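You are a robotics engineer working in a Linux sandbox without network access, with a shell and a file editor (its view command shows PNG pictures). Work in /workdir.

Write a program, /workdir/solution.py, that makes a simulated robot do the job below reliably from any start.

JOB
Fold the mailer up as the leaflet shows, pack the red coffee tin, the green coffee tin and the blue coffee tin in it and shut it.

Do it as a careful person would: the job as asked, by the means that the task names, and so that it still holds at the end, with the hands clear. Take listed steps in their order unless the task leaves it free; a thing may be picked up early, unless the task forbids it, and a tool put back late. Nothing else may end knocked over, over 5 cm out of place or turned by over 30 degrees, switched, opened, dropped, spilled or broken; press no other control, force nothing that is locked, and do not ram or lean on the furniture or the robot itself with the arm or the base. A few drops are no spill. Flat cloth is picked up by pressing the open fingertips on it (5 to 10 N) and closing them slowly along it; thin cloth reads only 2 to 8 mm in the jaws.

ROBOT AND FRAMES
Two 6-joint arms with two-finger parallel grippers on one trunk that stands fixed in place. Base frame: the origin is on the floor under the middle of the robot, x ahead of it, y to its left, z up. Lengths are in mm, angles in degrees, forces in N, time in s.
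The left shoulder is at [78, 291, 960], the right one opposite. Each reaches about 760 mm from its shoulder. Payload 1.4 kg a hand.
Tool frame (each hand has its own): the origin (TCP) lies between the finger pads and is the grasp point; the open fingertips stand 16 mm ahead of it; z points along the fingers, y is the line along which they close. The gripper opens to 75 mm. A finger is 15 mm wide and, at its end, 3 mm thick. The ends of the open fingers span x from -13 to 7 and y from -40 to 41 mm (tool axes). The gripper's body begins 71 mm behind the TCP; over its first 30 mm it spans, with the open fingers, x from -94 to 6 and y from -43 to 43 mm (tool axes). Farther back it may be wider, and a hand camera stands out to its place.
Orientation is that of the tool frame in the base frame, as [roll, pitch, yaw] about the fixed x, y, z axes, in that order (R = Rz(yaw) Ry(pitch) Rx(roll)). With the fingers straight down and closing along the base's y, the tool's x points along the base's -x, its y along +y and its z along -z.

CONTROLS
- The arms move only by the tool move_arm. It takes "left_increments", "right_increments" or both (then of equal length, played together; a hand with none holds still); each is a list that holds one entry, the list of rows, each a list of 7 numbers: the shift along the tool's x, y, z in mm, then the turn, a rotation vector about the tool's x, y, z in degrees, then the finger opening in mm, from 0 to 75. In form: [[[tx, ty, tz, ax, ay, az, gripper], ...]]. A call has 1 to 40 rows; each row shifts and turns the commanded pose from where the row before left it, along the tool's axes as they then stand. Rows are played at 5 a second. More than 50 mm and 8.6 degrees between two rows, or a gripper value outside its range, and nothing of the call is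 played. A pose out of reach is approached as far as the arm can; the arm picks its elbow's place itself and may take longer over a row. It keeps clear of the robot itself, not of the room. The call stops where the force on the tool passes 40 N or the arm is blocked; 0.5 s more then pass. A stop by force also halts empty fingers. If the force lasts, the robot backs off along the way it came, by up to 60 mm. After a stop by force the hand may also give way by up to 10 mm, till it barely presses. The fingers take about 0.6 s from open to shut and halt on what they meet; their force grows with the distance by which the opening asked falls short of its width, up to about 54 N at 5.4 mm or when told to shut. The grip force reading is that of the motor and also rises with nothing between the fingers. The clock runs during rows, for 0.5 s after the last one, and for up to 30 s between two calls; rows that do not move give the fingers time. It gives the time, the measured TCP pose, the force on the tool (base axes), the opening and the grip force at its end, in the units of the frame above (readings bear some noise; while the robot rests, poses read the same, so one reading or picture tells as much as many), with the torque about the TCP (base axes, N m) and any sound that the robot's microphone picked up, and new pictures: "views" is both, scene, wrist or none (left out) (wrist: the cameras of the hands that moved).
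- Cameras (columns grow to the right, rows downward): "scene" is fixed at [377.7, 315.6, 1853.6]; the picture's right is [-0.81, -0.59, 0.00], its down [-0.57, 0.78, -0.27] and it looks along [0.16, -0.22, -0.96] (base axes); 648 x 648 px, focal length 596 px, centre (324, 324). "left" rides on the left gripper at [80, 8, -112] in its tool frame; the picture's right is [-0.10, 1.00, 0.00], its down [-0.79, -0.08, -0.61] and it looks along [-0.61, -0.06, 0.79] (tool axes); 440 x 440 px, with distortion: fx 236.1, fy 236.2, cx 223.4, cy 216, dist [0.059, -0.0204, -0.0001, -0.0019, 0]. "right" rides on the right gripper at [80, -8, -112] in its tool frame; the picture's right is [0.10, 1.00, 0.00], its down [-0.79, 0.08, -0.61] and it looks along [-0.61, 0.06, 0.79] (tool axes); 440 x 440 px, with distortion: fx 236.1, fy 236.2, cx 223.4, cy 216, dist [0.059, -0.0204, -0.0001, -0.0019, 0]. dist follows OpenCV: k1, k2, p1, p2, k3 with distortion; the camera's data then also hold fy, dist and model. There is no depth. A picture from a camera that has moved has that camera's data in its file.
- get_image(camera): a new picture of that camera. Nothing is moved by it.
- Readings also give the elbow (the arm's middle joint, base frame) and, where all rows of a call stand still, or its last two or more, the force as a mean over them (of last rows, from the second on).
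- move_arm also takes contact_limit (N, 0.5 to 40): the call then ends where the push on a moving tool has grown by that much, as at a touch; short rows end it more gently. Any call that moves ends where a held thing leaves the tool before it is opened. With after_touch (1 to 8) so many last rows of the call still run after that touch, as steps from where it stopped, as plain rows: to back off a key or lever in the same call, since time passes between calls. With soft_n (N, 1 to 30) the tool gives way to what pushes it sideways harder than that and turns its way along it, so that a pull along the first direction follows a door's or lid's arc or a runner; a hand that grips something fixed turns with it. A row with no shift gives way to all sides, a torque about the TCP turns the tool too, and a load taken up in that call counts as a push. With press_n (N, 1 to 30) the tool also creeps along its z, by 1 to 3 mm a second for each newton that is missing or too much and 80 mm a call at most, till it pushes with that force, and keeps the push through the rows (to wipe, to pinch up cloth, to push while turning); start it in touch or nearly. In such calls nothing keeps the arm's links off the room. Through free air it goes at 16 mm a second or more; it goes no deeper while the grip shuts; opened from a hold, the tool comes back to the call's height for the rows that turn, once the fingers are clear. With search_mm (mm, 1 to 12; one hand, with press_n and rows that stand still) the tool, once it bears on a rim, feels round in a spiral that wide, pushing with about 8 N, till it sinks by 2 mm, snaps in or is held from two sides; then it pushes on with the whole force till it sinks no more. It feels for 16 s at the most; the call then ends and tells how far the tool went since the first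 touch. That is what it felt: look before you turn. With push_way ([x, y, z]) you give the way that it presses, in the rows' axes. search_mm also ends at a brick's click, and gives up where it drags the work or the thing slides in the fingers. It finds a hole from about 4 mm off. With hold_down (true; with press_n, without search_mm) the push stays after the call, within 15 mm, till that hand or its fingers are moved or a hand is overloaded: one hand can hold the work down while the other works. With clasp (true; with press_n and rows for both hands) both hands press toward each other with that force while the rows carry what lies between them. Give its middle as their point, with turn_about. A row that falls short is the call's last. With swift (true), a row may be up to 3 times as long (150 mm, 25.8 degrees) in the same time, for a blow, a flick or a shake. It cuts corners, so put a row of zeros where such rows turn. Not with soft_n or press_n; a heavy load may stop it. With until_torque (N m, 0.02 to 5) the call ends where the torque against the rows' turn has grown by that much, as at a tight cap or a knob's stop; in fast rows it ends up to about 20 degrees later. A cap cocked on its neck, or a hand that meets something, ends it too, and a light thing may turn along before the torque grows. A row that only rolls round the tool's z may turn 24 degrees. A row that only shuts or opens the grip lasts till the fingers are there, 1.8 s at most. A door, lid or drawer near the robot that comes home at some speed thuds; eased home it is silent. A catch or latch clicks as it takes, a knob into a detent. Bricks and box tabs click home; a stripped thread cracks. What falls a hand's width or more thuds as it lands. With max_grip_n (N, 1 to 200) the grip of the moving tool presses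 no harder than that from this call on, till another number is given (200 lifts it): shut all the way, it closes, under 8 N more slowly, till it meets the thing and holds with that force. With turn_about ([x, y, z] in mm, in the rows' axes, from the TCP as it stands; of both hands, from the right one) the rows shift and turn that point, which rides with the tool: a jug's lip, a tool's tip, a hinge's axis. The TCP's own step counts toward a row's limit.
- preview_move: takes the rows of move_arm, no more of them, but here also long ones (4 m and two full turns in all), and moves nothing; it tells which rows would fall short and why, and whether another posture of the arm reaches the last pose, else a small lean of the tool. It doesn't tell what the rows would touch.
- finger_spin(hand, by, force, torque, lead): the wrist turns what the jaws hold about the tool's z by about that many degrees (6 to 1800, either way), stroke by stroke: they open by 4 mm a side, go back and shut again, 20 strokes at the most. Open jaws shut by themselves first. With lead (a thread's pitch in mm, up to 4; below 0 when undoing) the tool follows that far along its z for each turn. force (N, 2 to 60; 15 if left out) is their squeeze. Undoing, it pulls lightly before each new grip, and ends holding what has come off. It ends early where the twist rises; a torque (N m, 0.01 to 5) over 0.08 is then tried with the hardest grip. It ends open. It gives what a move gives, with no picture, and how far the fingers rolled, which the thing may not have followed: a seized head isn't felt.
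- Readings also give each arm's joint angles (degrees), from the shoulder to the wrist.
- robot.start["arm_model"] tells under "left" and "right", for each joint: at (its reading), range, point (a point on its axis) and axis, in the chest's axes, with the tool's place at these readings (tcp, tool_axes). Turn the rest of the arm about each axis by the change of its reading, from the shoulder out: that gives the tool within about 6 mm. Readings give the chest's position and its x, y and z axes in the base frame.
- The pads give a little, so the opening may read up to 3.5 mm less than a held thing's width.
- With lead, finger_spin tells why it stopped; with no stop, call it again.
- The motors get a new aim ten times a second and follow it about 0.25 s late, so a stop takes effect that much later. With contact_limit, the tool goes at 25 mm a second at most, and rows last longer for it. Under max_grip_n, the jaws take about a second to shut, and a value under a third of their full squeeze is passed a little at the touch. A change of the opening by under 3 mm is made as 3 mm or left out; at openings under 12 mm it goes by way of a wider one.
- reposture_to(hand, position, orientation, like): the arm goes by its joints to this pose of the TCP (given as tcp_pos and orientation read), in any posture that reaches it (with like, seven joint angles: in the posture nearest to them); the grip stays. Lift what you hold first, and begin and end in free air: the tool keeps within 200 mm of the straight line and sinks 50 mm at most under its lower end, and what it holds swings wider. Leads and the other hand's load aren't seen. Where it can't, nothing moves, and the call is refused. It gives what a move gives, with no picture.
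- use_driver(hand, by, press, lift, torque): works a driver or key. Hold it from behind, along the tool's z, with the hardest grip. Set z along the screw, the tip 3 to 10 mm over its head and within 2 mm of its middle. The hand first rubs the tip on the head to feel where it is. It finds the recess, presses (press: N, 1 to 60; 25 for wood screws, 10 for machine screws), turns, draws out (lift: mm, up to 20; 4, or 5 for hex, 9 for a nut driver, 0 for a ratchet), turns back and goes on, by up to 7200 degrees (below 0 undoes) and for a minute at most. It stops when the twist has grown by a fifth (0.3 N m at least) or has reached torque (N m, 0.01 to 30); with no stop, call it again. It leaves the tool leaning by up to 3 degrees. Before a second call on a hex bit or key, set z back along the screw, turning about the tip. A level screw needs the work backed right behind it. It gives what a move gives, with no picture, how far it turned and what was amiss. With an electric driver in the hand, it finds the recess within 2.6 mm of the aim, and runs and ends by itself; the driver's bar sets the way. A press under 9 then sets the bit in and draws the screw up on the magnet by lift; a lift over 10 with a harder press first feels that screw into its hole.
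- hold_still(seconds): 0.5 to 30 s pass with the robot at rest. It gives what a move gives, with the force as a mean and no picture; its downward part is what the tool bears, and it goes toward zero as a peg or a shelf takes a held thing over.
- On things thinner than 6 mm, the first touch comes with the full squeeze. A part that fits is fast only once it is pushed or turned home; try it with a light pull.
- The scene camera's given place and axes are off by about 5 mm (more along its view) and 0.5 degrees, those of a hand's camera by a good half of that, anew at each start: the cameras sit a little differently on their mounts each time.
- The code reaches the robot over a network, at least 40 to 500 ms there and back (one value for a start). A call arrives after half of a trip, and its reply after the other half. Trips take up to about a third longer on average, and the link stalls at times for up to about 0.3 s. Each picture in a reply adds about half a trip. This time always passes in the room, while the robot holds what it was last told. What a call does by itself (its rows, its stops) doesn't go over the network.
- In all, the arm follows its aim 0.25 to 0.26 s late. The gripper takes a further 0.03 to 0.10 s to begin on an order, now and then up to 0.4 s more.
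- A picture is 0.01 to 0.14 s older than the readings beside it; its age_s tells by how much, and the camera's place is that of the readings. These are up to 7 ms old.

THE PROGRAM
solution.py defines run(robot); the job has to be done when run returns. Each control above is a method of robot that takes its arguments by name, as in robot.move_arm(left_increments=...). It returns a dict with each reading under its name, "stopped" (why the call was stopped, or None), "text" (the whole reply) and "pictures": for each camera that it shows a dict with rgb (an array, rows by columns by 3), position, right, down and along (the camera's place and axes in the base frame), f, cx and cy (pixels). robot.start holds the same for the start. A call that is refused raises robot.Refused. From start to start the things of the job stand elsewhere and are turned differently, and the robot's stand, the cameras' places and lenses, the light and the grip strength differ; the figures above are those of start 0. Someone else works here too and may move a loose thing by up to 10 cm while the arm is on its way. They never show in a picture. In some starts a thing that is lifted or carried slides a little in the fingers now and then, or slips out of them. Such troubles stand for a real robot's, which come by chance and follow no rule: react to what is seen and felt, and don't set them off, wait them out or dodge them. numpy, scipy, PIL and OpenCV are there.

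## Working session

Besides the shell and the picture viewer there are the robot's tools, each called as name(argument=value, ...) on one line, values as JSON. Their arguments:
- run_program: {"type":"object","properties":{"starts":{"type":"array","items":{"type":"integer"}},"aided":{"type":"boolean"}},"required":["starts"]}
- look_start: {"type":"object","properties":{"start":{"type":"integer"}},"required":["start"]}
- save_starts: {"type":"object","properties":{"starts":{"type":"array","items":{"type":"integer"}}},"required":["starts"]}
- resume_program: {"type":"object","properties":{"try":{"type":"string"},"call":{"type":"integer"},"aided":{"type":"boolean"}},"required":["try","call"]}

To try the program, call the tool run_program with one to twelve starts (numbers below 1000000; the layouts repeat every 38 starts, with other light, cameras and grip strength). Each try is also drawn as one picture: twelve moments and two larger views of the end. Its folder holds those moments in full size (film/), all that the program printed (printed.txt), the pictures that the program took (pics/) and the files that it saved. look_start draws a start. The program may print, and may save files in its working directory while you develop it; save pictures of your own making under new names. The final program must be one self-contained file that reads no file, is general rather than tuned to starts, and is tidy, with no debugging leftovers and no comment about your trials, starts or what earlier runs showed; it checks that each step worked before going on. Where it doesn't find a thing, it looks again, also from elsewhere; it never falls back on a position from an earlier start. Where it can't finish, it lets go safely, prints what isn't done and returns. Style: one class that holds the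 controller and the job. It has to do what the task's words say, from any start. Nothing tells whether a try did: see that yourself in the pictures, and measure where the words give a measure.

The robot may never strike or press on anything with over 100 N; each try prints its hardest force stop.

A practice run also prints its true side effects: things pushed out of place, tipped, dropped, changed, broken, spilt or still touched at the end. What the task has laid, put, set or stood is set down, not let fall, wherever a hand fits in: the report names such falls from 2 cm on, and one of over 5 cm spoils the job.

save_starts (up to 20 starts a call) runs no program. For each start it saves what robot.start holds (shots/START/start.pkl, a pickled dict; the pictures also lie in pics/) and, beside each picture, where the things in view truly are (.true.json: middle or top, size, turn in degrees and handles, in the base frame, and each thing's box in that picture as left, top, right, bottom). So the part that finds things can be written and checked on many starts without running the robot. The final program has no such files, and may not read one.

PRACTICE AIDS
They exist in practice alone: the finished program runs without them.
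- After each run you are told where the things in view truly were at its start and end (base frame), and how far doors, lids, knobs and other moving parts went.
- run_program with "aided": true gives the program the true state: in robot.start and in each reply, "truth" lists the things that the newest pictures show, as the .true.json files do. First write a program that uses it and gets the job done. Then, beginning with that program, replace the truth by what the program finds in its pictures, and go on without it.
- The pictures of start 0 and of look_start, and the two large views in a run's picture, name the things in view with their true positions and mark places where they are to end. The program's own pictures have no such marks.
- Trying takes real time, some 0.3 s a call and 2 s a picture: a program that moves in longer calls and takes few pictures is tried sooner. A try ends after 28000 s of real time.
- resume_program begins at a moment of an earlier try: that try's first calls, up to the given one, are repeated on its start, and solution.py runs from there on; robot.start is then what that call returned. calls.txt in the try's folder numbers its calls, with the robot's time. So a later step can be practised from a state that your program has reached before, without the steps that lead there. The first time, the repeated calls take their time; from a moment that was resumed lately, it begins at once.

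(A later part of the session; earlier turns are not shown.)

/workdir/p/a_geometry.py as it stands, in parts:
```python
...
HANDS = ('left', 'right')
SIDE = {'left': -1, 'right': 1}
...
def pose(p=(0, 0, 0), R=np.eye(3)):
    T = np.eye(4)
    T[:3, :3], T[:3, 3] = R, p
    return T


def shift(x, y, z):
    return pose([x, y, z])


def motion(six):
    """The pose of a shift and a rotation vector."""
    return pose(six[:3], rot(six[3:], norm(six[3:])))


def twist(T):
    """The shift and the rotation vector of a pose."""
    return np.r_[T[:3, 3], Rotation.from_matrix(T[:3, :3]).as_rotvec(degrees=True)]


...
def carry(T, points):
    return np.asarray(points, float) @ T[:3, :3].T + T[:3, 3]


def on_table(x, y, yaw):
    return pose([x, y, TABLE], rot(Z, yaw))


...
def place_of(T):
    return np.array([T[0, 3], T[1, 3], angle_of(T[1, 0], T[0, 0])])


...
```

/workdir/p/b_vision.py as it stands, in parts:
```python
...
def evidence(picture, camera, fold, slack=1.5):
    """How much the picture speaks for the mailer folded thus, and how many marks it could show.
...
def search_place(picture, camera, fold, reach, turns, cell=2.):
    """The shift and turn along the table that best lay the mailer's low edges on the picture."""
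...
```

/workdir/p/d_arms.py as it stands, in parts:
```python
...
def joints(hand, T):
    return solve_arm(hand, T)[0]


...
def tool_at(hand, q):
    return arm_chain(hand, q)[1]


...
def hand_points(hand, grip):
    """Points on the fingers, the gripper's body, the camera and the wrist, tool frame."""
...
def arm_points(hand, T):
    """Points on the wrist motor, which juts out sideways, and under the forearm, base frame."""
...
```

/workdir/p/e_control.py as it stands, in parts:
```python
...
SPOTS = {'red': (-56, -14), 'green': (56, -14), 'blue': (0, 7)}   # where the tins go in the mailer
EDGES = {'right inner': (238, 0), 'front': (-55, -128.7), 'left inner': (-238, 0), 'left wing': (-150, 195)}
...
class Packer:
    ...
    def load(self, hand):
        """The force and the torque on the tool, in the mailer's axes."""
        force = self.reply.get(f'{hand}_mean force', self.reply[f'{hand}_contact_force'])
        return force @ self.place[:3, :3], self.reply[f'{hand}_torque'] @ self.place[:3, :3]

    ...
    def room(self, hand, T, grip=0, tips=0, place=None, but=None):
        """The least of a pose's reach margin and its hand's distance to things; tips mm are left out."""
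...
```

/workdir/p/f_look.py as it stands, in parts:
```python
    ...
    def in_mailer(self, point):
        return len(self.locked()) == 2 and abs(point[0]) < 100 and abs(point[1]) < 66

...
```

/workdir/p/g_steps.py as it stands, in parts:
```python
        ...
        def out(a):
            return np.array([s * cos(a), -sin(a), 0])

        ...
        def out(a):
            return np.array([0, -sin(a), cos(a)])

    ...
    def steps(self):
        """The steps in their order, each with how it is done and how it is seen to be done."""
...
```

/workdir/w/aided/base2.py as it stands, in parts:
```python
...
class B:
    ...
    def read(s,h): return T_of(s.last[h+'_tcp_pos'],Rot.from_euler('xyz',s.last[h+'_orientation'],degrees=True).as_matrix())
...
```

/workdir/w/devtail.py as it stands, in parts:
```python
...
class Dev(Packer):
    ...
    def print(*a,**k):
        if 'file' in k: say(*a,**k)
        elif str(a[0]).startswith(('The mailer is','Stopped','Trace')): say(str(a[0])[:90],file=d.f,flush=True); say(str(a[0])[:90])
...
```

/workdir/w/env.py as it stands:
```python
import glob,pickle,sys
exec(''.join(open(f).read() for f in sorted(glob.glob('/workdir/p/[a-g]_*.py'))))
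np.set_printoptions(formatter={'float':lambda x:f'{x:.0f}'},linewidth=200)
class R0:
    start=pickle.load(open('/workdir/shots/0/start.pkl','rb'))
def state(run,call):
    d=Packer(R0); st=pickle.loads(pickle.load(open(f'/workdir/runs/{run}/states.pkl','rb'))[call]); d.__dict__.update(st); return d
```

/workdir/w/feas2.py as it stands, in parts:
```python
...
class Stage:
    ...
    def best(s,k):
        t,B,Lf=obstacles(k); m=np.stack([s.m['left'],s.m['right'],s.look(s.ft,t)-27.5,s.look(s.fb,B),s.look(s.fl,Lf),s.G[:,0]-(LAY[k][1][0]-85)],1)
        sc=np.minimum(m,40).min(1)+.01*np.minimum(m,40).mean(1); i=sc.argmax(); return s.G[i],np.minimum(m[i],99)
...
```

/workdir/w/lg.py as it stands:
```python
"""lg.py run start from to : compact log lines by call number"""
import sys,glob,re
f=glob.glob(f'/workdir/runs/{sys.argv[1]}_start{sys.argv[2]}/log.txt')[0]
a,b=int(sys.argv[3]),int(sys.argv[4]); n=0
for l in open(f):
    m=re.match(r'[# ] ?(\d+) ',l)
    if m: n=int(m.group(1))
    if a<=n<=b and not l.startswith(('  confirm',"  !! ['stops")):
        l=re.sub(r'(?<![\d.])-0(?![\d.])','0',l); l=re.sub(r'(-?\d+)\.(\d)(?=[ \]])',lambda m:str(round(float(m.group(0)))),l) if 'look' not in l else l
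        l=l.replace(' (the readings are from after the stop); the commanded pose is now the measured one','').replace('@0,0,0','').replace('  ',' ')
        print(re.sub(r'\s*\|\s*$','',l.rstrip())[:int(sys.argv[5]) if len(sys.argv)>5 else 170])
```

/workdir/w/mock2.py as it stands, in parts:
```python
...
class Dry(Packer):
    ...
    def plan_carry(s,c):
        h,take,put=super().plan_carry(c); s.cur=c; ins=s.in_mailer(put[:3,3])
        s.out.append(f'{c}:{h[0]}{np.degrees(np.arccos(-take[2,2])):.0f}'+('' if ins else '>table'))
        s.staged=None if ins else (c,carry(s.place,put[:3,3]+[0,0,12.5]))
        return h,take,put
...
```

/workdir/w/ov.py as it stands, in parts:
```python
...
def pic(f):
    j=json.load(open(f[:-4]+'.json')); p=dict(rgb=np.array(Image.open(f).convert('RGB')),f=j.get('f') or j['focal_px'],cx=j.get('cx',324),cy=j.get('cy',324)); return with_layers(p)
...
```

View /workdir/w/m.png

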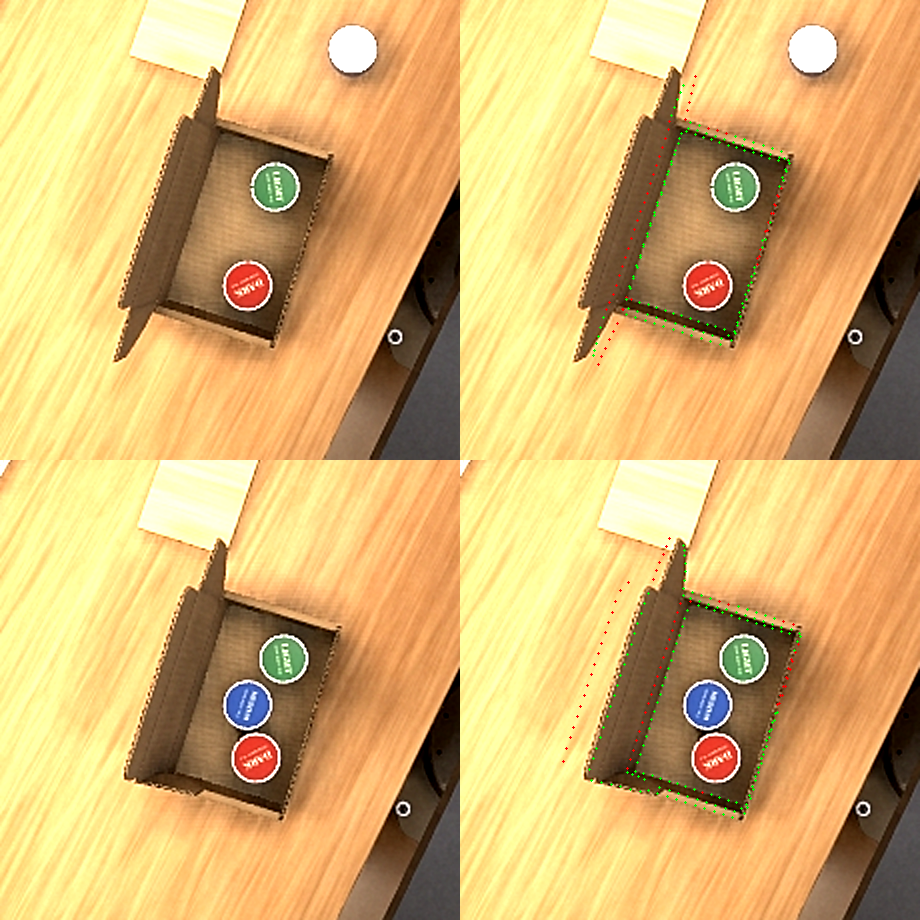

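```bash
cd /workdir && cat > /tmp/t.py <<'E'
exec(open('/workdir/w/ov.py').read().split("if __name__")[0])
d=state('054_start2',497); view=inv(d.place)@d.camera
for f in sorted(glob.glob('/workdir/runs/054_start2/pics/*_scene.png'))[-4:]:
    p=pic(f)
    for fold in (d.fold,{**d.fold,'tuck':0}):
        moved=search_place(p,view,fold,110,range(-20,21,4))
        print(f[-14:],place_of(moved),[round(evidence(p,inv(T)@view,fold,3)[0]) for T in (np.eye(4),moved)])
import time
for call,col in((340,'green'),(358,'green')):
    d=state('054_start2',call); hand,take,put=d.plan_carry(col)
    aside = SIDE[hand] * max(240, SIDE[hand] * take[0, 3])
    way = [pose([aside, np.clip(take[1, 3], -25, 150), 115], take[:3, :3]),pose([SIDE[hand] * 210, -25, 115], put[:3, :3]), pose([put[0, 3], -25, 115], put[:3, :3])]
    P=[shift(0,0,80)@take]+(way if d.in_mailer(put[:3,3]) else [])+[shift(0,0,75)@put]
    q=[joints(hand,d.place@A) for A in P]; t0=time.time()
    for a,b in zip(q,q[1:]): print(a,b,np.array([d.room(hand,inv(d.place)@tool_at(hand,a+(b-a)*t),54,but=col) for t in np.linspace(0,1,8)]))
    print(time.time()-t0)
E
python3 /tmp/t.py
```

```text
/563_scene.png [-2 -2 0] [126, 153]
/563_scene.png [-2 -2 0] [126, 153]
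/566_scene.png [-2 -2 0] [141, 159]
/566_scene.png [-2 -2 0] [141, 160]
/569_scene.png [-2 -2 0] [125, 154]
/569_scene.png [-2 -2 0] [125, 154]
/572_scene.png [-2 -2 0] [141, 160]
/572_scene.png [-2 -2 0] [141, 161]
[15 61 42 58 1 -4] [18 9 129 23 2 -7] [15 32 54 53 28 4 1 11]
0.01689434051513672
[14 41 80 59 0 -4] [6 18 114 49 0 -11] [78 82 87 88 84 83 84 87]
[6 18 114 49 0 -11] [46 3 132 46 0 -11] [87 58 28 1 5 9 2 28]
[46 3 132 46 0 -11] [50 33 91 56 0 -7] [28 20 19 18 18 19 20 22]
[50 33 91 56 0 -7] [48 34 92 54 0 -8] [22 20 19 18 16 15 13 12]
0.06139707565307617
```

```bash
cd /workdir && python3 w/lg.py 054 12 346 380 220 | cut -c1-220; python3 w/lg.py 054 9 428 480 250 | cut -c1-250
```

```text
# 348 look t=1113 [385 227 -89] moved [-91 21 -4.3] agree 0.79/220 0.79/219 0.80/221 0.73/212 | @-1,1,0 WRONG RWT:37/4 RIW:36/73 RFE:77/87 cpu 22
== square the back wall
 station [350 120 -85]
 351 slide:14 l [-44 -68 45] e [1 -2 0] F [-1 -1 0] w30 | @-1,1,0
 352 slide:15 l [-44 -67 45] e [1 0 0] F [0 0 0] w3 | @-1,0,0
 353 slide:16 l [64 -108 46] e [-1 -1 1] F [0 0 0] w3 | @104,-38,3 BW=88
 354 slide:18 l [65 -107 105] e [0 0 0] F [0 0 -2] w30 | @104,-38,3
# 357 look t=1140 [350 122 -85] moved [-1.8 -0.3 0.2] agree 0.78/189 | WRONG RWT:37/4 RIW:36/73 RFE:77/87 cpu 3
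 361 pin:5 l [-51 6 16] e [-1 1 2] F [-1 -1 2] w0
 362 pin:6 l [-52 5 3] e [-2 0 0] F [0 -1 18] w0
 363 square_wall:10 r [205 0 109] e [0 0 -1] F [1 3 -1] w0 | BW=92
# 368 look t=1182 [349 122 -85] moved [-0.2 -0.4 -0.3] agree 0.51/110 | WRONG RWT:37/4 RIW:36/73 RFE:77/87 cpu 3
== square the front wall
 372 pin:5 l [-50 5 17] e [0 0 3] F [0 0 2] w0
 373 pin:6 l [-53 3 4] e [-3 -2 1] F [2 1 16] w0
 374 square_wall:10 r [51 -97 98] e [1 -1 -1] F [0 0 -2] w0 | FW=92
 !! check: out of reach
 377 travel:2 l [-25 -85 242] e [0 0 0] F [-2 1 1] w0 | @0,1,0
 377 travel:2 r [57 -99 148] e [0 0 0] F [-3 1 0] w0 | @0,1,0
 !! ['left hand out of reach, approached as far as the arm can: row 7 (row 7: the arm would meet the other arm; short by 25 mm and 5 degrees)']
 378 let_go:11 r [65 -104 224] e [8 -4 -4] F [3 -3 -4] w0 | @0,1,0
# 378 look t=1214 [349 122 -85] moved [0.0 0.0 0.0] agree | @0,1,0 WRONG RWT:37/4 RIW:36/73 RFE:77/88 cpu 0
 379 let_go:11 r [63 -103 308] e [-1 0 4] F [3 -1 -2] w0 | @0,1,0
Stopped: it found no way there; nothing moved. Not done: lock the right side, lock the lef
# end 379 square the front wall
# 430 look t=1206 [398 50 -78] moved [-0.6 7.1 0.7] agree 0.71/125 | @1,-4,0 WRONG TF:43/49 cpu 2
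== shut the lid
 station [390 40 -85]
 433 slide:14 l [45 -67 47] e [0 0 2] F [0 0 1] w30 | @1,-4,0
 434 slide:15 l [44 -67 45] e [0 -1 0] F [0 0 0] w3 | @0,-3,0
 435 slide:16 l [45 -80 45] e [0 1 0] F [1 2 2] w3 | @6,-10,-5
 436 slide:18 l [43 -80 104] e [-2 1 -1] F [0 -1 -1] w30 | @6,-10,-5
# 438 look t=1230 [394 43 -84] moved [-2.5 4.6 1.3] agree 0.71/128 | @0,-5,0 WRONG TF:43/49 cpu 1
 442 pin:5 l [-58 -19 51] e [-2 -1 -1] F [0 -1 1] w0 | @0,-5,0
 443 pin:6 l [-59 -18 41] e [-2 1 0] F [3 4 15] w0 | @0,-5,0
 444 shut_lid:33 r [35 43 239] e [0 0 2] F [2 -4 -2] w36 | @0,-5,0
 445 shut_lid:35 r [38 0 156] e [3 4 1] F [2 -3 4] w42 | @0,-5,0 L=13 TF=127
 !! check: out of reach
 447 unpin:3 l [-58 -18 47] e [0 0 0] F [0 0 -1] w0 | @0,-5,0
 !! ['left hand out of reach, approached as far as the arm can: row 1 (row 1: the arm would meet the other arm; short by 28 mm and 0 degrees)', 'stops so far: 1, the hardest at 40 N']
 !! check: out of reach
 448 let_go:11 l [-58 -18 49] e [0 0 0] F [0 0 -1] w0 | @0,-5,0
 !! ['left hand out of reach, approached as far as the arm can: row 4 (row 4: the arm would meet the other arm; short by 12 mm and 0 degrees)', 'stops so far: 1, the hardest at 40 N']
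 449 let_go:11 r [46 11 242] e [0 2 1] F [-1 2 1] w42 | @2,-8,-2 L=4 TF=75
# 453 look t=1270 [403 91 -93] moved [-47 14 -9.0] agree 0.47/73 0.76/123 0.59/80 0.51/86 | @1,-3,-1 LIW=99 LWG=66 TF=64 WRONG RWG:98/92 LWG:90/66 cpu 4
== shut the lid
 station [400 50 -100]
 456 slide:14 r [45 -66 47] e [0 0 2] F [0 0 0] w30 | @1,-3,-1
 457 slide:15 r [44 -67 46] e [-1 -1 0] F [0 0 1] w3 | @1,-1,0
 458 slide:16 r [71 -72 45] e [-6 1 0] F [-3 1 0] w3 | @35,-3,-6
 459 slide:18 r [77 -73 103] e [0 0 -2] F [0 0 -1] w30 | @35,-3,-6
# 461 look t=1298 [403 57 -99] moved [-7.3 1.7 1.5] agree 0.66/117 | @1,-4,0 WRONG RWG:98/91 LWG:90/66 cpu 1
 465 pin:5 l [-54 -26 52] e [0 -1 0] F [1 0 1] w0 | @1,-4,0
 466 pin:6 l [-56 -26 39] e [-2 -2 -2] F [1 3 17] w0 | @1,-4,0
 467 shut_lid:33 r [34 43 238] e [-1 0 1] F [5 -4 -2] w36 | @1,-4,0
 468 shut_lid:35 r [38 2 155] e [3 6 -1] F [0 0 3] w42 | @1,-4,0 L=12 TF=130
 471 shut_lid:40 r [33 -18 128] e [-2 16 7] F [-3 3 4] w42 | @0,-12,0 L=24 TF=138
 472 shut_lid:40 r [32 -11 130] e [-3 36 43] F [3 5 16] w43 | @-1,-13,0,tilt4 TF=157
 473 shut_lid:40 r [34 -12 131] e [-1 37 64] F [3 7 25] w44 | @-1,-13,0,tilt8 LWT=96 TF=168
 474 shut_lid:41 r [22 -2 124] e [-13 22 27] F [0 2 16] w53 | @-6,-46,-2 LWG=64 TF=111
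 475 shut_lid:42 r [24 12 123] e [-11 37 29] F [2 1 20] w75 | @-6,-44,-1 L=12 LWG=66 TF=104
 476 shut_lid:43 r [26 19 114] e [-9 48 43] F [6 -4 36] w75 | @-6,-43,-1,tilt8 L=26 TF=114
 477 shut_lid:49 r [154 -44 185] e [-1 0 0] F [-2 1 0] w75 | @4,-62,4 L=13 LIW=86 LWT=94 TF=95
# 479 look t=1354 [342 62 -94] moved [3.5 -61 4.3] agree 0.80/150 0.80/146 0.48/118 0.51/97 | @0,-1,0 WRONG LIW:98/86 LWT:81/94 RWG:98/91 LWG:90/66 cpu 4
== shut the lid
 station [380 40 -80]
```

```bash
cd /workdir && python3 w/lg.py 054 9 502 594 170 | grep -v "slide\|pin:\|let_go" | cut -c1-170 | tail -32; python3 -c "
from PIL import Image
im=Image.open('runs/054_start9/film.png'); print(im.size); w,h=im.size; im.crop((0,h-w//2,w,h)).resize((1000,500)).save('w/m.png')"
```

```text
 station [400 30 -80]
# 538 look t=1528 [397 35 -80] moved [-5.7 -2.4 0.2] agree 0.67/127 | @1,-4,-1 WRONG LIW:98/86 LWT:81/94 RWG:99/91 cpu 1
 544 fold_wing:22 l [-112 26 123] e [-2 -1 -2] F [-2 -1 0] w50 | @2,-5,-1,tilt1
 545 fold_wing:23 l [-108 26 125] e [2 -1 0] F [0 0 0] w3 | @2,-6,-1,tilt1 LWG=62
 546 fold_wing:25 l [-104 24 124] e [3 -2 0] F [0 1 0] w3 | @2,-6,-1,tilt1 LWG=69
 547 fold_wing:26 l [-55 53 130] e [1 3 4] F [-2 -2 0] w31 | @20,11,-12,tilt1 FW=85 L=2 LWG=118 TF=96
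 548 fold_wing:31 l [-101 -44 143] e [1 1 1] F [-1 1 2] w30 | @20,10,-11,tilt1 LWG=85
# 553 look t=1576 [406 17 -91] moved [19 6.3 -11] agree 0.71/139 | @0,3,0 WRONG LIW:98/86 LWT:81/94 RWG:99/91 L:8/2 LWG:91/85 cpu 1
== shut the lid
 559 shut_lid:33 r [34 43 237] e [-1 0 0] F [5 -5 -2] w36 | @0,3,0
 560 shut_lid:35 r [38 3 154] e [3 7 -2] F [2 -2 0] w41 | @0,3,0 L=17 TF=126
 !! check: out of reach
 !! ['left hand out of reach, approached as far as the arm can: row 18 (row 18: the arm would meet the other arm; short by 4 mm and 0 degrees)', 'stops so far: 2, the har
 !! check: out of reach
 !! ['left hand out of reach, approached as far as the arm can: row 4 (row 4: the arm would meet the other arm; short by 13 mm and 0 degrees)', 'stops so far: 2, the hard
# 567 look t=1615 [431 63 -105] moved [-46 23 -14] agree 0.32/44 0.72/142 0.39/100 0.48/84 | @1,2,-1 WRONG LIW:98/86 LWT:81/94 RWG:100/91 TF:70/98 cpu 4
== shut the lid
 station [410 40 -100]
# 575 look t=1642 [408 44 -99] moved [-3.8 -3.0 0.6] agree 0.70/135 | @1,3,0 WRONG LIW:98/86 LWT:81/94 RWG:100/91 TF:70/93 cpu 1
 581 shut_lid:33 r [34 43 239] e [-1 0 2] F [4 -2 -2] w36 | @1,3,0
 582 shut_lid:35 r [38 3 154] e [3 7 -2] F [3 -2 1] w41 | @1,3,0 L=18 TF=127
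 585 shut_lid:40 r [36 -22 125] e [1 12 4] F [-2 3 1] w41 | @0,0,-1 L=33 TF=132
 586 shut_lid:40 r [36 -37 96] e [1 9 9] F [0 0 4] w41 | @0,0,-1 L=50 LWG=88
 587 shut_lid:40 r [37 -42 75] e [2 6 8] F [0 1 3] w41 | @0,0,-1 L=62
 588 shut_lid:41 r [33 -16 105] e [-2 8 8] F [-2 2 8] w51 | @0,-1,-1 L=66 RWG=88 TF=106
 589 shut_lid:42 r [34 -12 101] e [-1 13 7] F [2 1 8] w75 | @1,-2,-1 TF=103
 590 shut_lid:43 r [37 -30 68] e [2 0 -3] F [-2 2 1] w75 | @2,-10,-3 L=91 TF=97
 591 shut_lid:45 r [38 -31 66] e [3 -1 -3] F [-2 1 13] w75 | @2,-10,-3
 592 shut_lid:49 r [154 -44 185] e [-1 0 0] F [1 -1 -1] w75 | @2,-10,-3
# 594 look t=1700 [399 44 -102] moved [2.2 -8.6 -2.9] agree 0.83/117 0.71/70 0.47/95 0.73/106 | @0,-2,0 WRONG LIW:98/86 LWT:81/94 RWG:100/89 L:83/91 TF:88/97 cpu 1
The mailer is folded, packed and shut.
# end 594 shut the lid
(1280, 1000)
```

View /workdir/w/m.png

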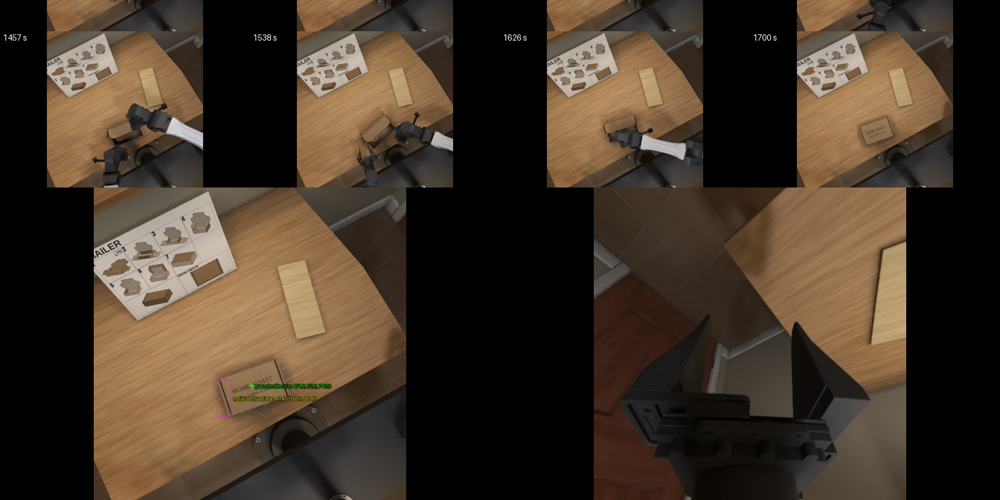

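```bash
cd /workdir && cat > w/gap.py <<'E'
exec(open('/workdir/w/env.py').read())
from scipy.spatial.distance import cdist
def cloud(hand,T,grip,off=0):
    T=tool_at(hand,joints(hand,T)-off)
    return np.r_[carry(T,hand_points(hand,round(grip))),arm_points(hand,T)]
def gaps(d,off):
    kept={k:getattr(d,k).copy() for k in ('target','grip','fold','doubt','maybe','done')}
    d.fold=dict.fromkeys(d.fold,0.); out={}
    for name,act,_ in d.steps()[len(EDGES):]:
        d.rehearsal=[]
        if act.func==d.pack: d.packed[act.args[0]]=np.array(SPOTS[act.args[0]],float); continue
        act(); cur={}; best=(999,)
        for k,(hand,start,end,grip) in enumerate(d.rehearsal):
            whole=twist(inv(start)@end)
            for t in (.33,.66,1):
                cur[hand]=cloud(hand,d.place@start@motion(whole*t),grip,off[hand])
                if len(cur)==2:
                    D=cdist(cur['left'],cur['right']); i,j=np.unravel_index(D.argmin(),D.shape)
                    if D.min()<best[0]: best=(round(D.min()),k,len(d.rehearsal),hand[0],carry(inv(d.place),cur['left'][i]),carry(inv(d.place),cur['right'][j]),i>len(cur['left'])-65,j>len(cur['right'])-65)
        out[name]=best
    d.__dict__.update(kept,rehearsal=None); return out
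if __name__=='__main__':
    d=state('054_start9',438); print(d.offsets)
    for k,v in gaps(d,{h:0 for h in HANDS}).items(): print(k,*v)
    for run,call in(('054_start9',438),('054_start9',461),('054_start9',553),('054_start9',575),('054_start3',None),('054_start7',None),('054_start13',None)):
        S=pickle.load(open(f'/workdir/runs/{run}/states.pkl','rb')); call=call or sorted(S)[-2]
        d=state(run,call); print(run,call,place_of(d.place),*gaps(d,d.offsets)['shut the lid'])
E
python3 w/gap.py
```

```text
{'left': array([-4, -0, 0, -4, 1, 1]), 'right': array([-4, 0, 1, 4, 0, -1])}
raise the back wall 208 32 44 l [-86 16 143] [106 -47 91] False False
crease the back wall 232 16 36 l [-86 -13 52] [140 -39 5] False False
raise the front wall 24 21 33 r [-4 -19 108] [18 -26 115] False False
fold the right back ear 38 22 33 r [1 -68 110] [39 -72 105] False False
fold the right front ear 32 20 31 r [9 -14 111] [35 -22 127] False False
fold the left back ear 38 22 33 l [-39 -72 105] [-1 -68 110] False False
fold the left front ear 32 20 31 l [-35 -22 127] [-9 -14 111] False False
square the back wall 128 9 19 r [-2 -11 103] [91 58 46] False False
square the front wall 12 2 17 l [-9 -90 217] [-2 -84 225] False False
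lock the right side 61 28 58 r [-1 -33 106] [59 -38 113] False False
lock the left side 46 28 58 l [-59 -38 113] [-14 -33 106] False False
fold the left wing 28 27 40 l [-12 -24 169] [15 -33 169] False False
fold the right wing 28 27 40 r [-15 -33 169] [12 -24 169] False False
fold the tuck flap 78 20 32 r [-15 -33 169] [61 -36 188] False False
shut the lid 32 15 35 l [-53 -50 263] [-27 -31 267] True False
054_start9 438 [394 43 -84] 11 15 35 l [-71 -36 255] [-63 -28 258] True False
054_start9 461 [403 57 -99] 19 15 35 l [-38 -36 197] [-22 -29 205] False False
054_start9 553 [406 17 -91] 15 15 35 l [-69 -41 252] [-62 -30 258] True False
054_start9 575 [408 44 -99] 20 15 35 l [-38 -36 197] [-22 -28 205] False False
054_start3 436 [390 52 -85] 36 15 35 l [-11 -43 209] [9 -14 217] False False
054_start7 452 [425 17 -90] 34 15 35 l [-19 -37 205] [1 -13 218] False False
054_start13 389 [416 19 -84] 26 15 35 l [-52 -49 265] [-39 -30 278] True False
```

```bash
cd /workdir && cat > /tmp/t.py <<'E'
exec(open('/workdir/w/gap.py').read().split("if __name__")[0])
import re,os
for run in sorted(glob.glob('/workdir/runs/05[0-4]_start*')):
    if not os.path.exists(run+'/states.pkl'): continue
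    S=pickle.load(open(run+'/states.pkl','rb')); name=run.split('/')[-1]
    if len(S)<15: continue
    d=state(name,sorted(S)[1]); d.place=on_table(390,110,-87); d.attempt=0; d.packed={}
    g=gaps(d,d.offsets)
    print(name[:3],name[9:].rjust(2),np.array([v[0] for v in g.values()][2:],float),d.offsets['left'],d.offsets['right'])
print([k for k in g][2:])
E
python3 /tmp/t.py
```

```text
050  0 [23 36 30 38 25 124 18 57 43 26 23 76 33] [1 -0 0 -0 -2 -1] [0 0 0 -0 -1 -1]
050 14 [21 38 29 36 21 122 8 54 37 24 20 76 26] [-1 -0 1 -0 2 -1] [-1 0 0 2 -1 2]
051  0 [23 35 31 38 24 124 18 57 43 26 23 75 33] [1 -0 0 -0 -2 -1] [0 0 0 -0 -1 -1]
051 13 [23 39 30 46 18 117 13 53 38 29 18 75 26] [-0 0 0 -0 -1 -6] [-1 1 0 2 -2 -2]
051 14 [21 37 29 36 21 121 8 54 37 24 19 76 25] [-1 -0 1 -1 2 -1] [-1 0 0 2 -1 2]
053  0 [22 35 30 37 25 123 18 56 43 26 23 75 32] [1 0 1 -0 -2 -1] [0 0 0 0 -1 -2]
053 12 [27 38 36 36 30 124 15 61 45 32 27 84 31] [-1 0 0 -2 1 1] [-1 0 0 1 -0 -3]
053 13 [23 39 30 46 18 116 13 53 38 30 18 75 26] [-0 0 0 -0 -1 -6] [-1 1 0 2 -2 -2]
053 14 [22 38 30 37 21 121 7 55 37 24 20 77 26] [-1 -0 1 -0 2 -1] [-1 0 0 2 -1 2]
053  2 [29 40 36 41 34 123 18 64 52 34 27 78 34] [1 -1 1 -2 -2 -1] [1 -0 0 -3 -2 -5]
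053  5 [26 33 32 33 18 116 7 57 38 29 26 84 21] [-2 -0 0 -3 1 -1] [-3 1 -0 2 2 -3]
053  7 [28 42 38 42 33 126 17 61 48 32 28 86 34] [-1 -0 0 -1 1 1] [1 0 0 1 -3 -4]
054 12 [27 38 36 36 30 124 14 61 45 32 27 84 31] [-1 0 0 -2 1 1] [-1 -0 1 0 -0 -3]
054 13 [23 39 30 46 18 116 13 53 38 29 18 75 25] [-0 0 0 -0 -1 -6] [-1 1 0 2 -2 -2]
054 14 [21 37 29 36 21 122 8 54 37 24 19 76 26] [-1 -0 1 -1 2 -1] [-1 0 0 2 -1 2]
054  2 [30 41 37 41 34 123 19 64 53 34 27 79 35] [1 -1 1 -2 -2 -1] [1 -0 0 -3 -2 -5]
054  3 [24 36 31 41 32 128 17 60 46 27 29 79 37] [0 0 0 1 1 0] [1 1 -0 -1 -1 -2]
054  5 [26 33 32 33 18 116 7 56 38 29 26 84 20] [-2 -0 0 -3 1 -1] [-3 1 0 2 2 -3]
054  7 [28 42 38 42 33 126 17 61 48 32 28 86 34] [-1 -0 0 -1 1 1] [1 0 0 1 -3 -4]
054  9 [26 39 34 25 15 108 14 51 33 25 22 89 13] [-4 -0 0 -4 1 1] [-4 0 1 4 0 -1]
['raise the front wall', 'fold the right back ear', 'fold the right front ear', 'fold the left back ear', 'fold the left front ear', 'square the back wall', 'square the front wall', 'lock the right side', 'lock the left side', 'fold the left wing', 'fold the right wing', 'fold the tuck flap', 'shut the lid']
```

```bash
cd /workdir && python3 w/lg.py 054 7 231 262 170 | grep -v "pin:\|slide"; python3 w/lg.py 054 14 224 266 170 | grep -v "pin:\|slide"; python3 w/lg.py 054 14 310 350 200 | grep "look\|!!\|==\|flatten"
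```

```text
# 231 look t=742 [412 169 -82] moved [-0.9 1.1 -0.1] agree 0.59/220 | @0,0,1 cpu 4
== square the back wall
 station [390 170 -90]
# 239 look t=769 [394 172 -89] moved [-2.3 3.5 0.8] agree 0.64/231 | @1,1,1 cpu 4
 245 square_wall:10 r [207 -1 110] e [2 -1 0] F [0 4 -1] w0 | @1,1,1 BW=92
# 249 look t=808 [394 172 -89] moved [0.2 0.6 -0.0] agree 0.53/188 | @1,0,1 cpu 4
== square the front wall
 255 square_wall:10 r [52 -96 97] e [2 0 -3] F [3 -2 0] w0 | @1,0,1 FW=92
# 259 look t=848 [395 172 -89] moved [0.3 1.2 -0.0] agree 0.54/197 | @0,-1,1 cpu 3
== lock the right side
# 224 look t=649 [430 149 -74] moved [-0.2 0.4 0.0] agree 0.67/237 | @0,1,0 WRONG LFE:97/85 LBE:95/86 cpu 4
== square the back wall
 station [370 90 -85]
# 232 look t=674 [375 94 -84] moved [-3.2 5.3 0.7] agree 0.66/235 | @0,2,0 WRONG LFE:95/85 LBE:93/86 cpu 4
 238 square_wall:10 r [202 2 113] e [-3 2 3] F [1 4 -2] w0 | @-1,3,1 BW=92
# 242 look t=712 [377 94 -83] moved [-0.7 1.7 1.2] agree 0.59/224 | @0,2,0 WRONG LFE:95/85 LBE:93/86 cpu 4
== square the front wall
 248 square_wall:10 r [46 -94 100] e [-4 2 1] F [0 0 -1] w0 | @0,2,0 FW=91
# 252 look t=748 [377 95 -83] moved [-0.2 0.8 0.0] agree 0.54/210 | @0,1,0 WRONG LFE:96/85 LBE:92/86 RFE:95/90 cpu 4
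== lock the right side
 258 roll_side:48 r [244 -21 6] e [-4 1 2] F [0 0 1] w0 | @0,1,0
 259 roll_side:49 r [237 -20 4] e [0 2 0] F [5 -1 0] w0 | @0,1,0
 260 roll_side:50 r [208 -19 59] e [-5 3 2] F [1 1 -1] w0 | @0,1,0 RIW=32 ROW=14 RWT=11
 261 roll_side:52 r [121 -23 70] e [7 -1 -10] F [10 -1 -2] w0 | @-3,-2,-2 BW=89 RIW=-16 ROW=81 RWG=7 RWT=-8
 262 roll_side:62 r [88 -19 80] e [-6 3 6] F [-1 2 7] w32 | @-5,-4,-2 BW=86 RBE=91 RIW=18 ROW=90 RWG=-1 RWT=48
 263 roll_side:63 r [86 -19 65] e [-4 3 4] F [1 0 3] w30 | @-5,-4,-2 RIW=16 RWT=98
 265 go:35 r [80 -17 31] e [-4 5 4] F [2 -1 6] w22 | @-5,-3,-2 RIW=60
 265 roll_side:64 r [80 -17 31] e [-4 5 4] F [2 -1 6] w22 | @-5,-3,-2
 266 roll_side:65 r [94 -17 30] e [-11 5 0] F [-1 3 2] w21 | @-5,-3,-2 RIW=62
# 334 look t=963 [373 81 -83] moved [14 -2.8 2.2] agree 0.61/111 0.53/128 0.58/112 0.38/68 | @-14,1,0 LOW=52 WRONG LIW:105/74 LWT:65/27 LOW:33/52 LWG:4/-3 cpu 12
== lock the left side
 !! check: stopped in row 26 (left hand): the force on the tool passed its limit at 43 N
 !! check: out of reach
 !! ["left hand out of reach, approached as far as the arm can: row 1 (row 1: the arm can't take that pose from this posture; short by 0 mm and 3 degrees)", 'stops so far: 1, the hardest at 43 N']
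# 349 look t=1020 [376 82 -81] moved [-0.9 3.6 2.2] agree 0.77/166 0.61/136 0.77/166 0.51/113 | @0,1,0 WRONG LIW:60/74 LWT:47/40 TF:5/0 cpu 11
== lock the left side
```

```bash
cd /workdir; wc -l p/*.py; cat p/a_geometry.py
```

```text
  196 p/a_geometry.py
  236 p/b_vision.py
   96 p/c_things.py
  131 p/d_arms.py
  252 p/e_control.py
  296 p/f_look.py
  605 p/g_steps.py
 1812 total
"""Fold a roll-end mailer, pack three coffee tins in it and shut it.

Lengths are in mm and angles in degrees. The mailer's frame lies on the table under the
middle of its floor, with x to its right, y toward the lid and z up.
"""
import re
from collections import Counter, namedtuple
from functools import cache, partial

import cv2
import numpy as np
from numpy.linalg import inv, norm
from scipy import ndimage
from scipy.optimize import least_squares
from scipy.spatial.transform import Rotation

HANDS = ('left', 'right')
SIDE = {'left': -1, 'right': 1}
OTHER = {'left': 'right', 'right': 'left'}
X, Y, Z = np.eye(3)
TABLE = 740.0


# ---------------------------------------------------------------- poses

def sin(a):
    return np.sin(np.radians(a))


def cos(a):
    return np.cos(np.radians(a))


def unit(v):
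    v = np.asarray(v, float)
    return v / np.maximum(norm(v, axis=-1, keepdims=True), 1e-9)


def dot(a, b):
    return (a * b).sum(-1)


def rot(axis, angle):
    return cv2.Rodrigues(unit(axis) * np.radians(angle))[0]


def axes(z, x):
    """The orientation with this z axis and an x axis as near to x as can be."""
    z = unit(z)
    x = unit(x - z * dot(x, z))
    return np.column_stack([x, np.cross(z, x), z])


def pose(p=(0, 0, 0), R=np.eye(3)):
    T = np.eye(4)
    T[:3, :3], T[:3, 3] = R, p
    return T


def shift(x, y, z):
    return pose([x, y, z])


def motion(six):
    """The pose of a shift and a rotation vector."""
    return pose(six[:3], rot(six[3:], norm(six[3:])))


def twist(T):
    """The shift and the rotation vector of a pose."""
    return np.r_[T[:3, 3], Rotation.from_matrix(T[:3, :3]).as_rotvec(degrees=True)]


def about(p, axis, angle):
    R = rot(axis, angle)
    return pose(p - R @ p, R)


def carry(T, points):
    return np.asarray(points, float) @ T[:3, :3].T + T[:3, 3]


def on_table(x, y, yaw):
    return pose([x, y, TABLE], rot(Z, yaw))


def angle_of(y, x):
    return np.degrees(np.arctan2(y, x))


def place_of(T):
    return np.array([T[0, 3], T[1, 3], angle_of(T[1, 0], T[0, 0])])


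def outside(polygon, points):
    """About how far points lie outside a convex polygon; below 0 inside it."""
    normals = unit(np.roll(polygon, -1, 0) - polygon)[:, ::-1] * [1, -1]
    normals *= np.sign(dot(polygon - polygon.mean(0), normals))[:, None]
    return (points @ normals.T - dot(polygon, normals)).max(-1)


# ---------------------------------------------------------------- the mailer

Panel = namedtuple('Panel', 'parent hinge out outline')
HALF_CARD = 1.5


def make_panels():
    """The blank: each panel with the one it hangs on, its crease and its flat outline."""
    panels = {}

    def add(name, parent, hinge, out, outline):
        outline = np.array([[*p, HALF_CARD] for p in outline])
        if np.cross(outline[1] - outline[0], outline[2] - outline[1])[2] < 0:
            outline = outline[::-1]
        panels[name] = Panel(parent, np.array([*hinge, HALF_CARD]), np.array([*out, 0.]), outline)

    def band(half, a, b):
        return [(-half, a), (half, a), (half, b), (-half, b)]

    add('floor', None, (0, 0), (0, 0), band(108.3, -66.5, 66.5))
    add('front', 'floor', (0, -66.5), (0, -1), band(105, -128.7, -66.5))
    add('back', 'floor', (0, 66.5), (0, 1), band(105, 66.5, 129.5))
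    add('lid', 'back', (0, 129.5), (0, 1), band(97.2, 129.5, 256.5))
    edge = [(92, 256.5), (92, 295), (86, 308), (73, 313.5)]
    add('tuck', 'lid', (0, 256.5), (0, 1), edge + [(-x, y) for x, y in edge[::-1]])
    for hand, s in SIDE.items():
        def add_side(name, parent, outline, f=1):
            add(f'{hand} {name}', parent, (s * outline[0][0], 0), (s, 0),
                [(s * x, f * y) for x, y in outline])

        ear = [(105, 69), (166, 69), (166, 112), (143, 124.5), (105, 127)]
        add_side('front ear', 'front', ear, -1)
        add_side('back ear', 'back', ear)
        add_side('wall', 'floor', [(108.3, -66), (171.4, -66), (171.4, 66), (108.3, 66)])
        add_side('top', f'{hand} wall', [(171.4, -62.5), (178.2, -62.5), (178.2, 62.5), (171.4, 62.5)])
        add_side('inner', f'{hand} top', [(178.2, -62.5), (238, -60), (238, 60), (178.2, 62.5)])
        add_side('wing', 'lid', [(97.2, 130.5), (112, 137), (130, 153), (143, 172), (150, 188),
                                 (150, 232), (97.2, 251)])
    return panels


PANELS = make_panels()
NAMES = list(PANELS)


def panel_frames(fold):
    """Where each panel is taken by the angles of the creases."""
    frames = {'floor': np.eye(4)}
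    for name, p in list(PANELS.items())[1:]:
        frames[name] = frames[p.parent]
        if fold.get(name):
            frames[name] = frames[name] @ about(p.hinge, [p.out[1], -p.out[0], 0], fold[name])
    return np.array(list(frames.values()))


def make_marks(step=10):
    """Points on the cut edges, creases and slots: place, way out, panel, panel beyond, is cut."""
    lines = []
    for name, p in PANELS.items():
        for a, b in zip(p.outline, np.roll(p.outline, -1, 0)):
            out = np.cross(unit(b - a), Z)
            joined = [k for k, c in PANELS.items() if name in (k, c.parent) and c.parent
                      and abs(dot(c.out, out)) > .99 and abs(dot(a - c.hinge, c.out)) < .1]
            if not joined:
                lines.append((a, b, out, name, name, True))
            elif joined == [name]:
                lines.append((a, b, out, name, p.parent, False))
    for s in (-1, 1):
        for f in (-1, 1):
            a, b = np.array([[s * 101.3, f * y, HALF_CARD] for y in (24, 47)])
            lines.append((a, b, X, 'floor', 'floor', False))
    marks = [(a + (b - a) * (i + .5) / n, out, NAMES.index(own), NAMES.index(beyond), cut)
             for a, b, out, own, beyond, cut in lines if norm(b - a) > 14
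             for n in [round(norm(b - a) / step)] for i in range(n)]
    return [np.array(column) for column in zip(*marks)]


MARK_AT, MARK_OUT, MARK_PANEL, MARK_BEYOND, MARK_CUT = make_marks()
OUTLINES = np.array([np.resize(p.outline, (8, 3)) for p in PANELS.values()])
OUTWARD = np.array([np.resize(np.cross(unit(np.roll(p.outline, -1, 0) - p.outline), Z), (8, 3))
                    for p in PANELS.values()])


def card_distance(fold, points):
    """The least distance between points and the mailer folded thus."""
    frames = panel_frames(fold)
    p = (points - frames[:, None, :3, 3]) @ frames[:, :3, :3]
    beside = (p @ OUTWARD.transpose(0, 2, 1) - dot(OUTLINES, OUTWARD)[:, None]).max(2)
    return np.hypot(np.maximum(beside, 0), p[..., 2] - HALF_CARD).min() - HALF_CARD


def mark_points(frames, index=slice(None)):
    T = frames[MARK_PANEL[index]]
    return dot(T[:, :3, :3], MARK_AT[index, None]) + T[:, :3, 3]
```

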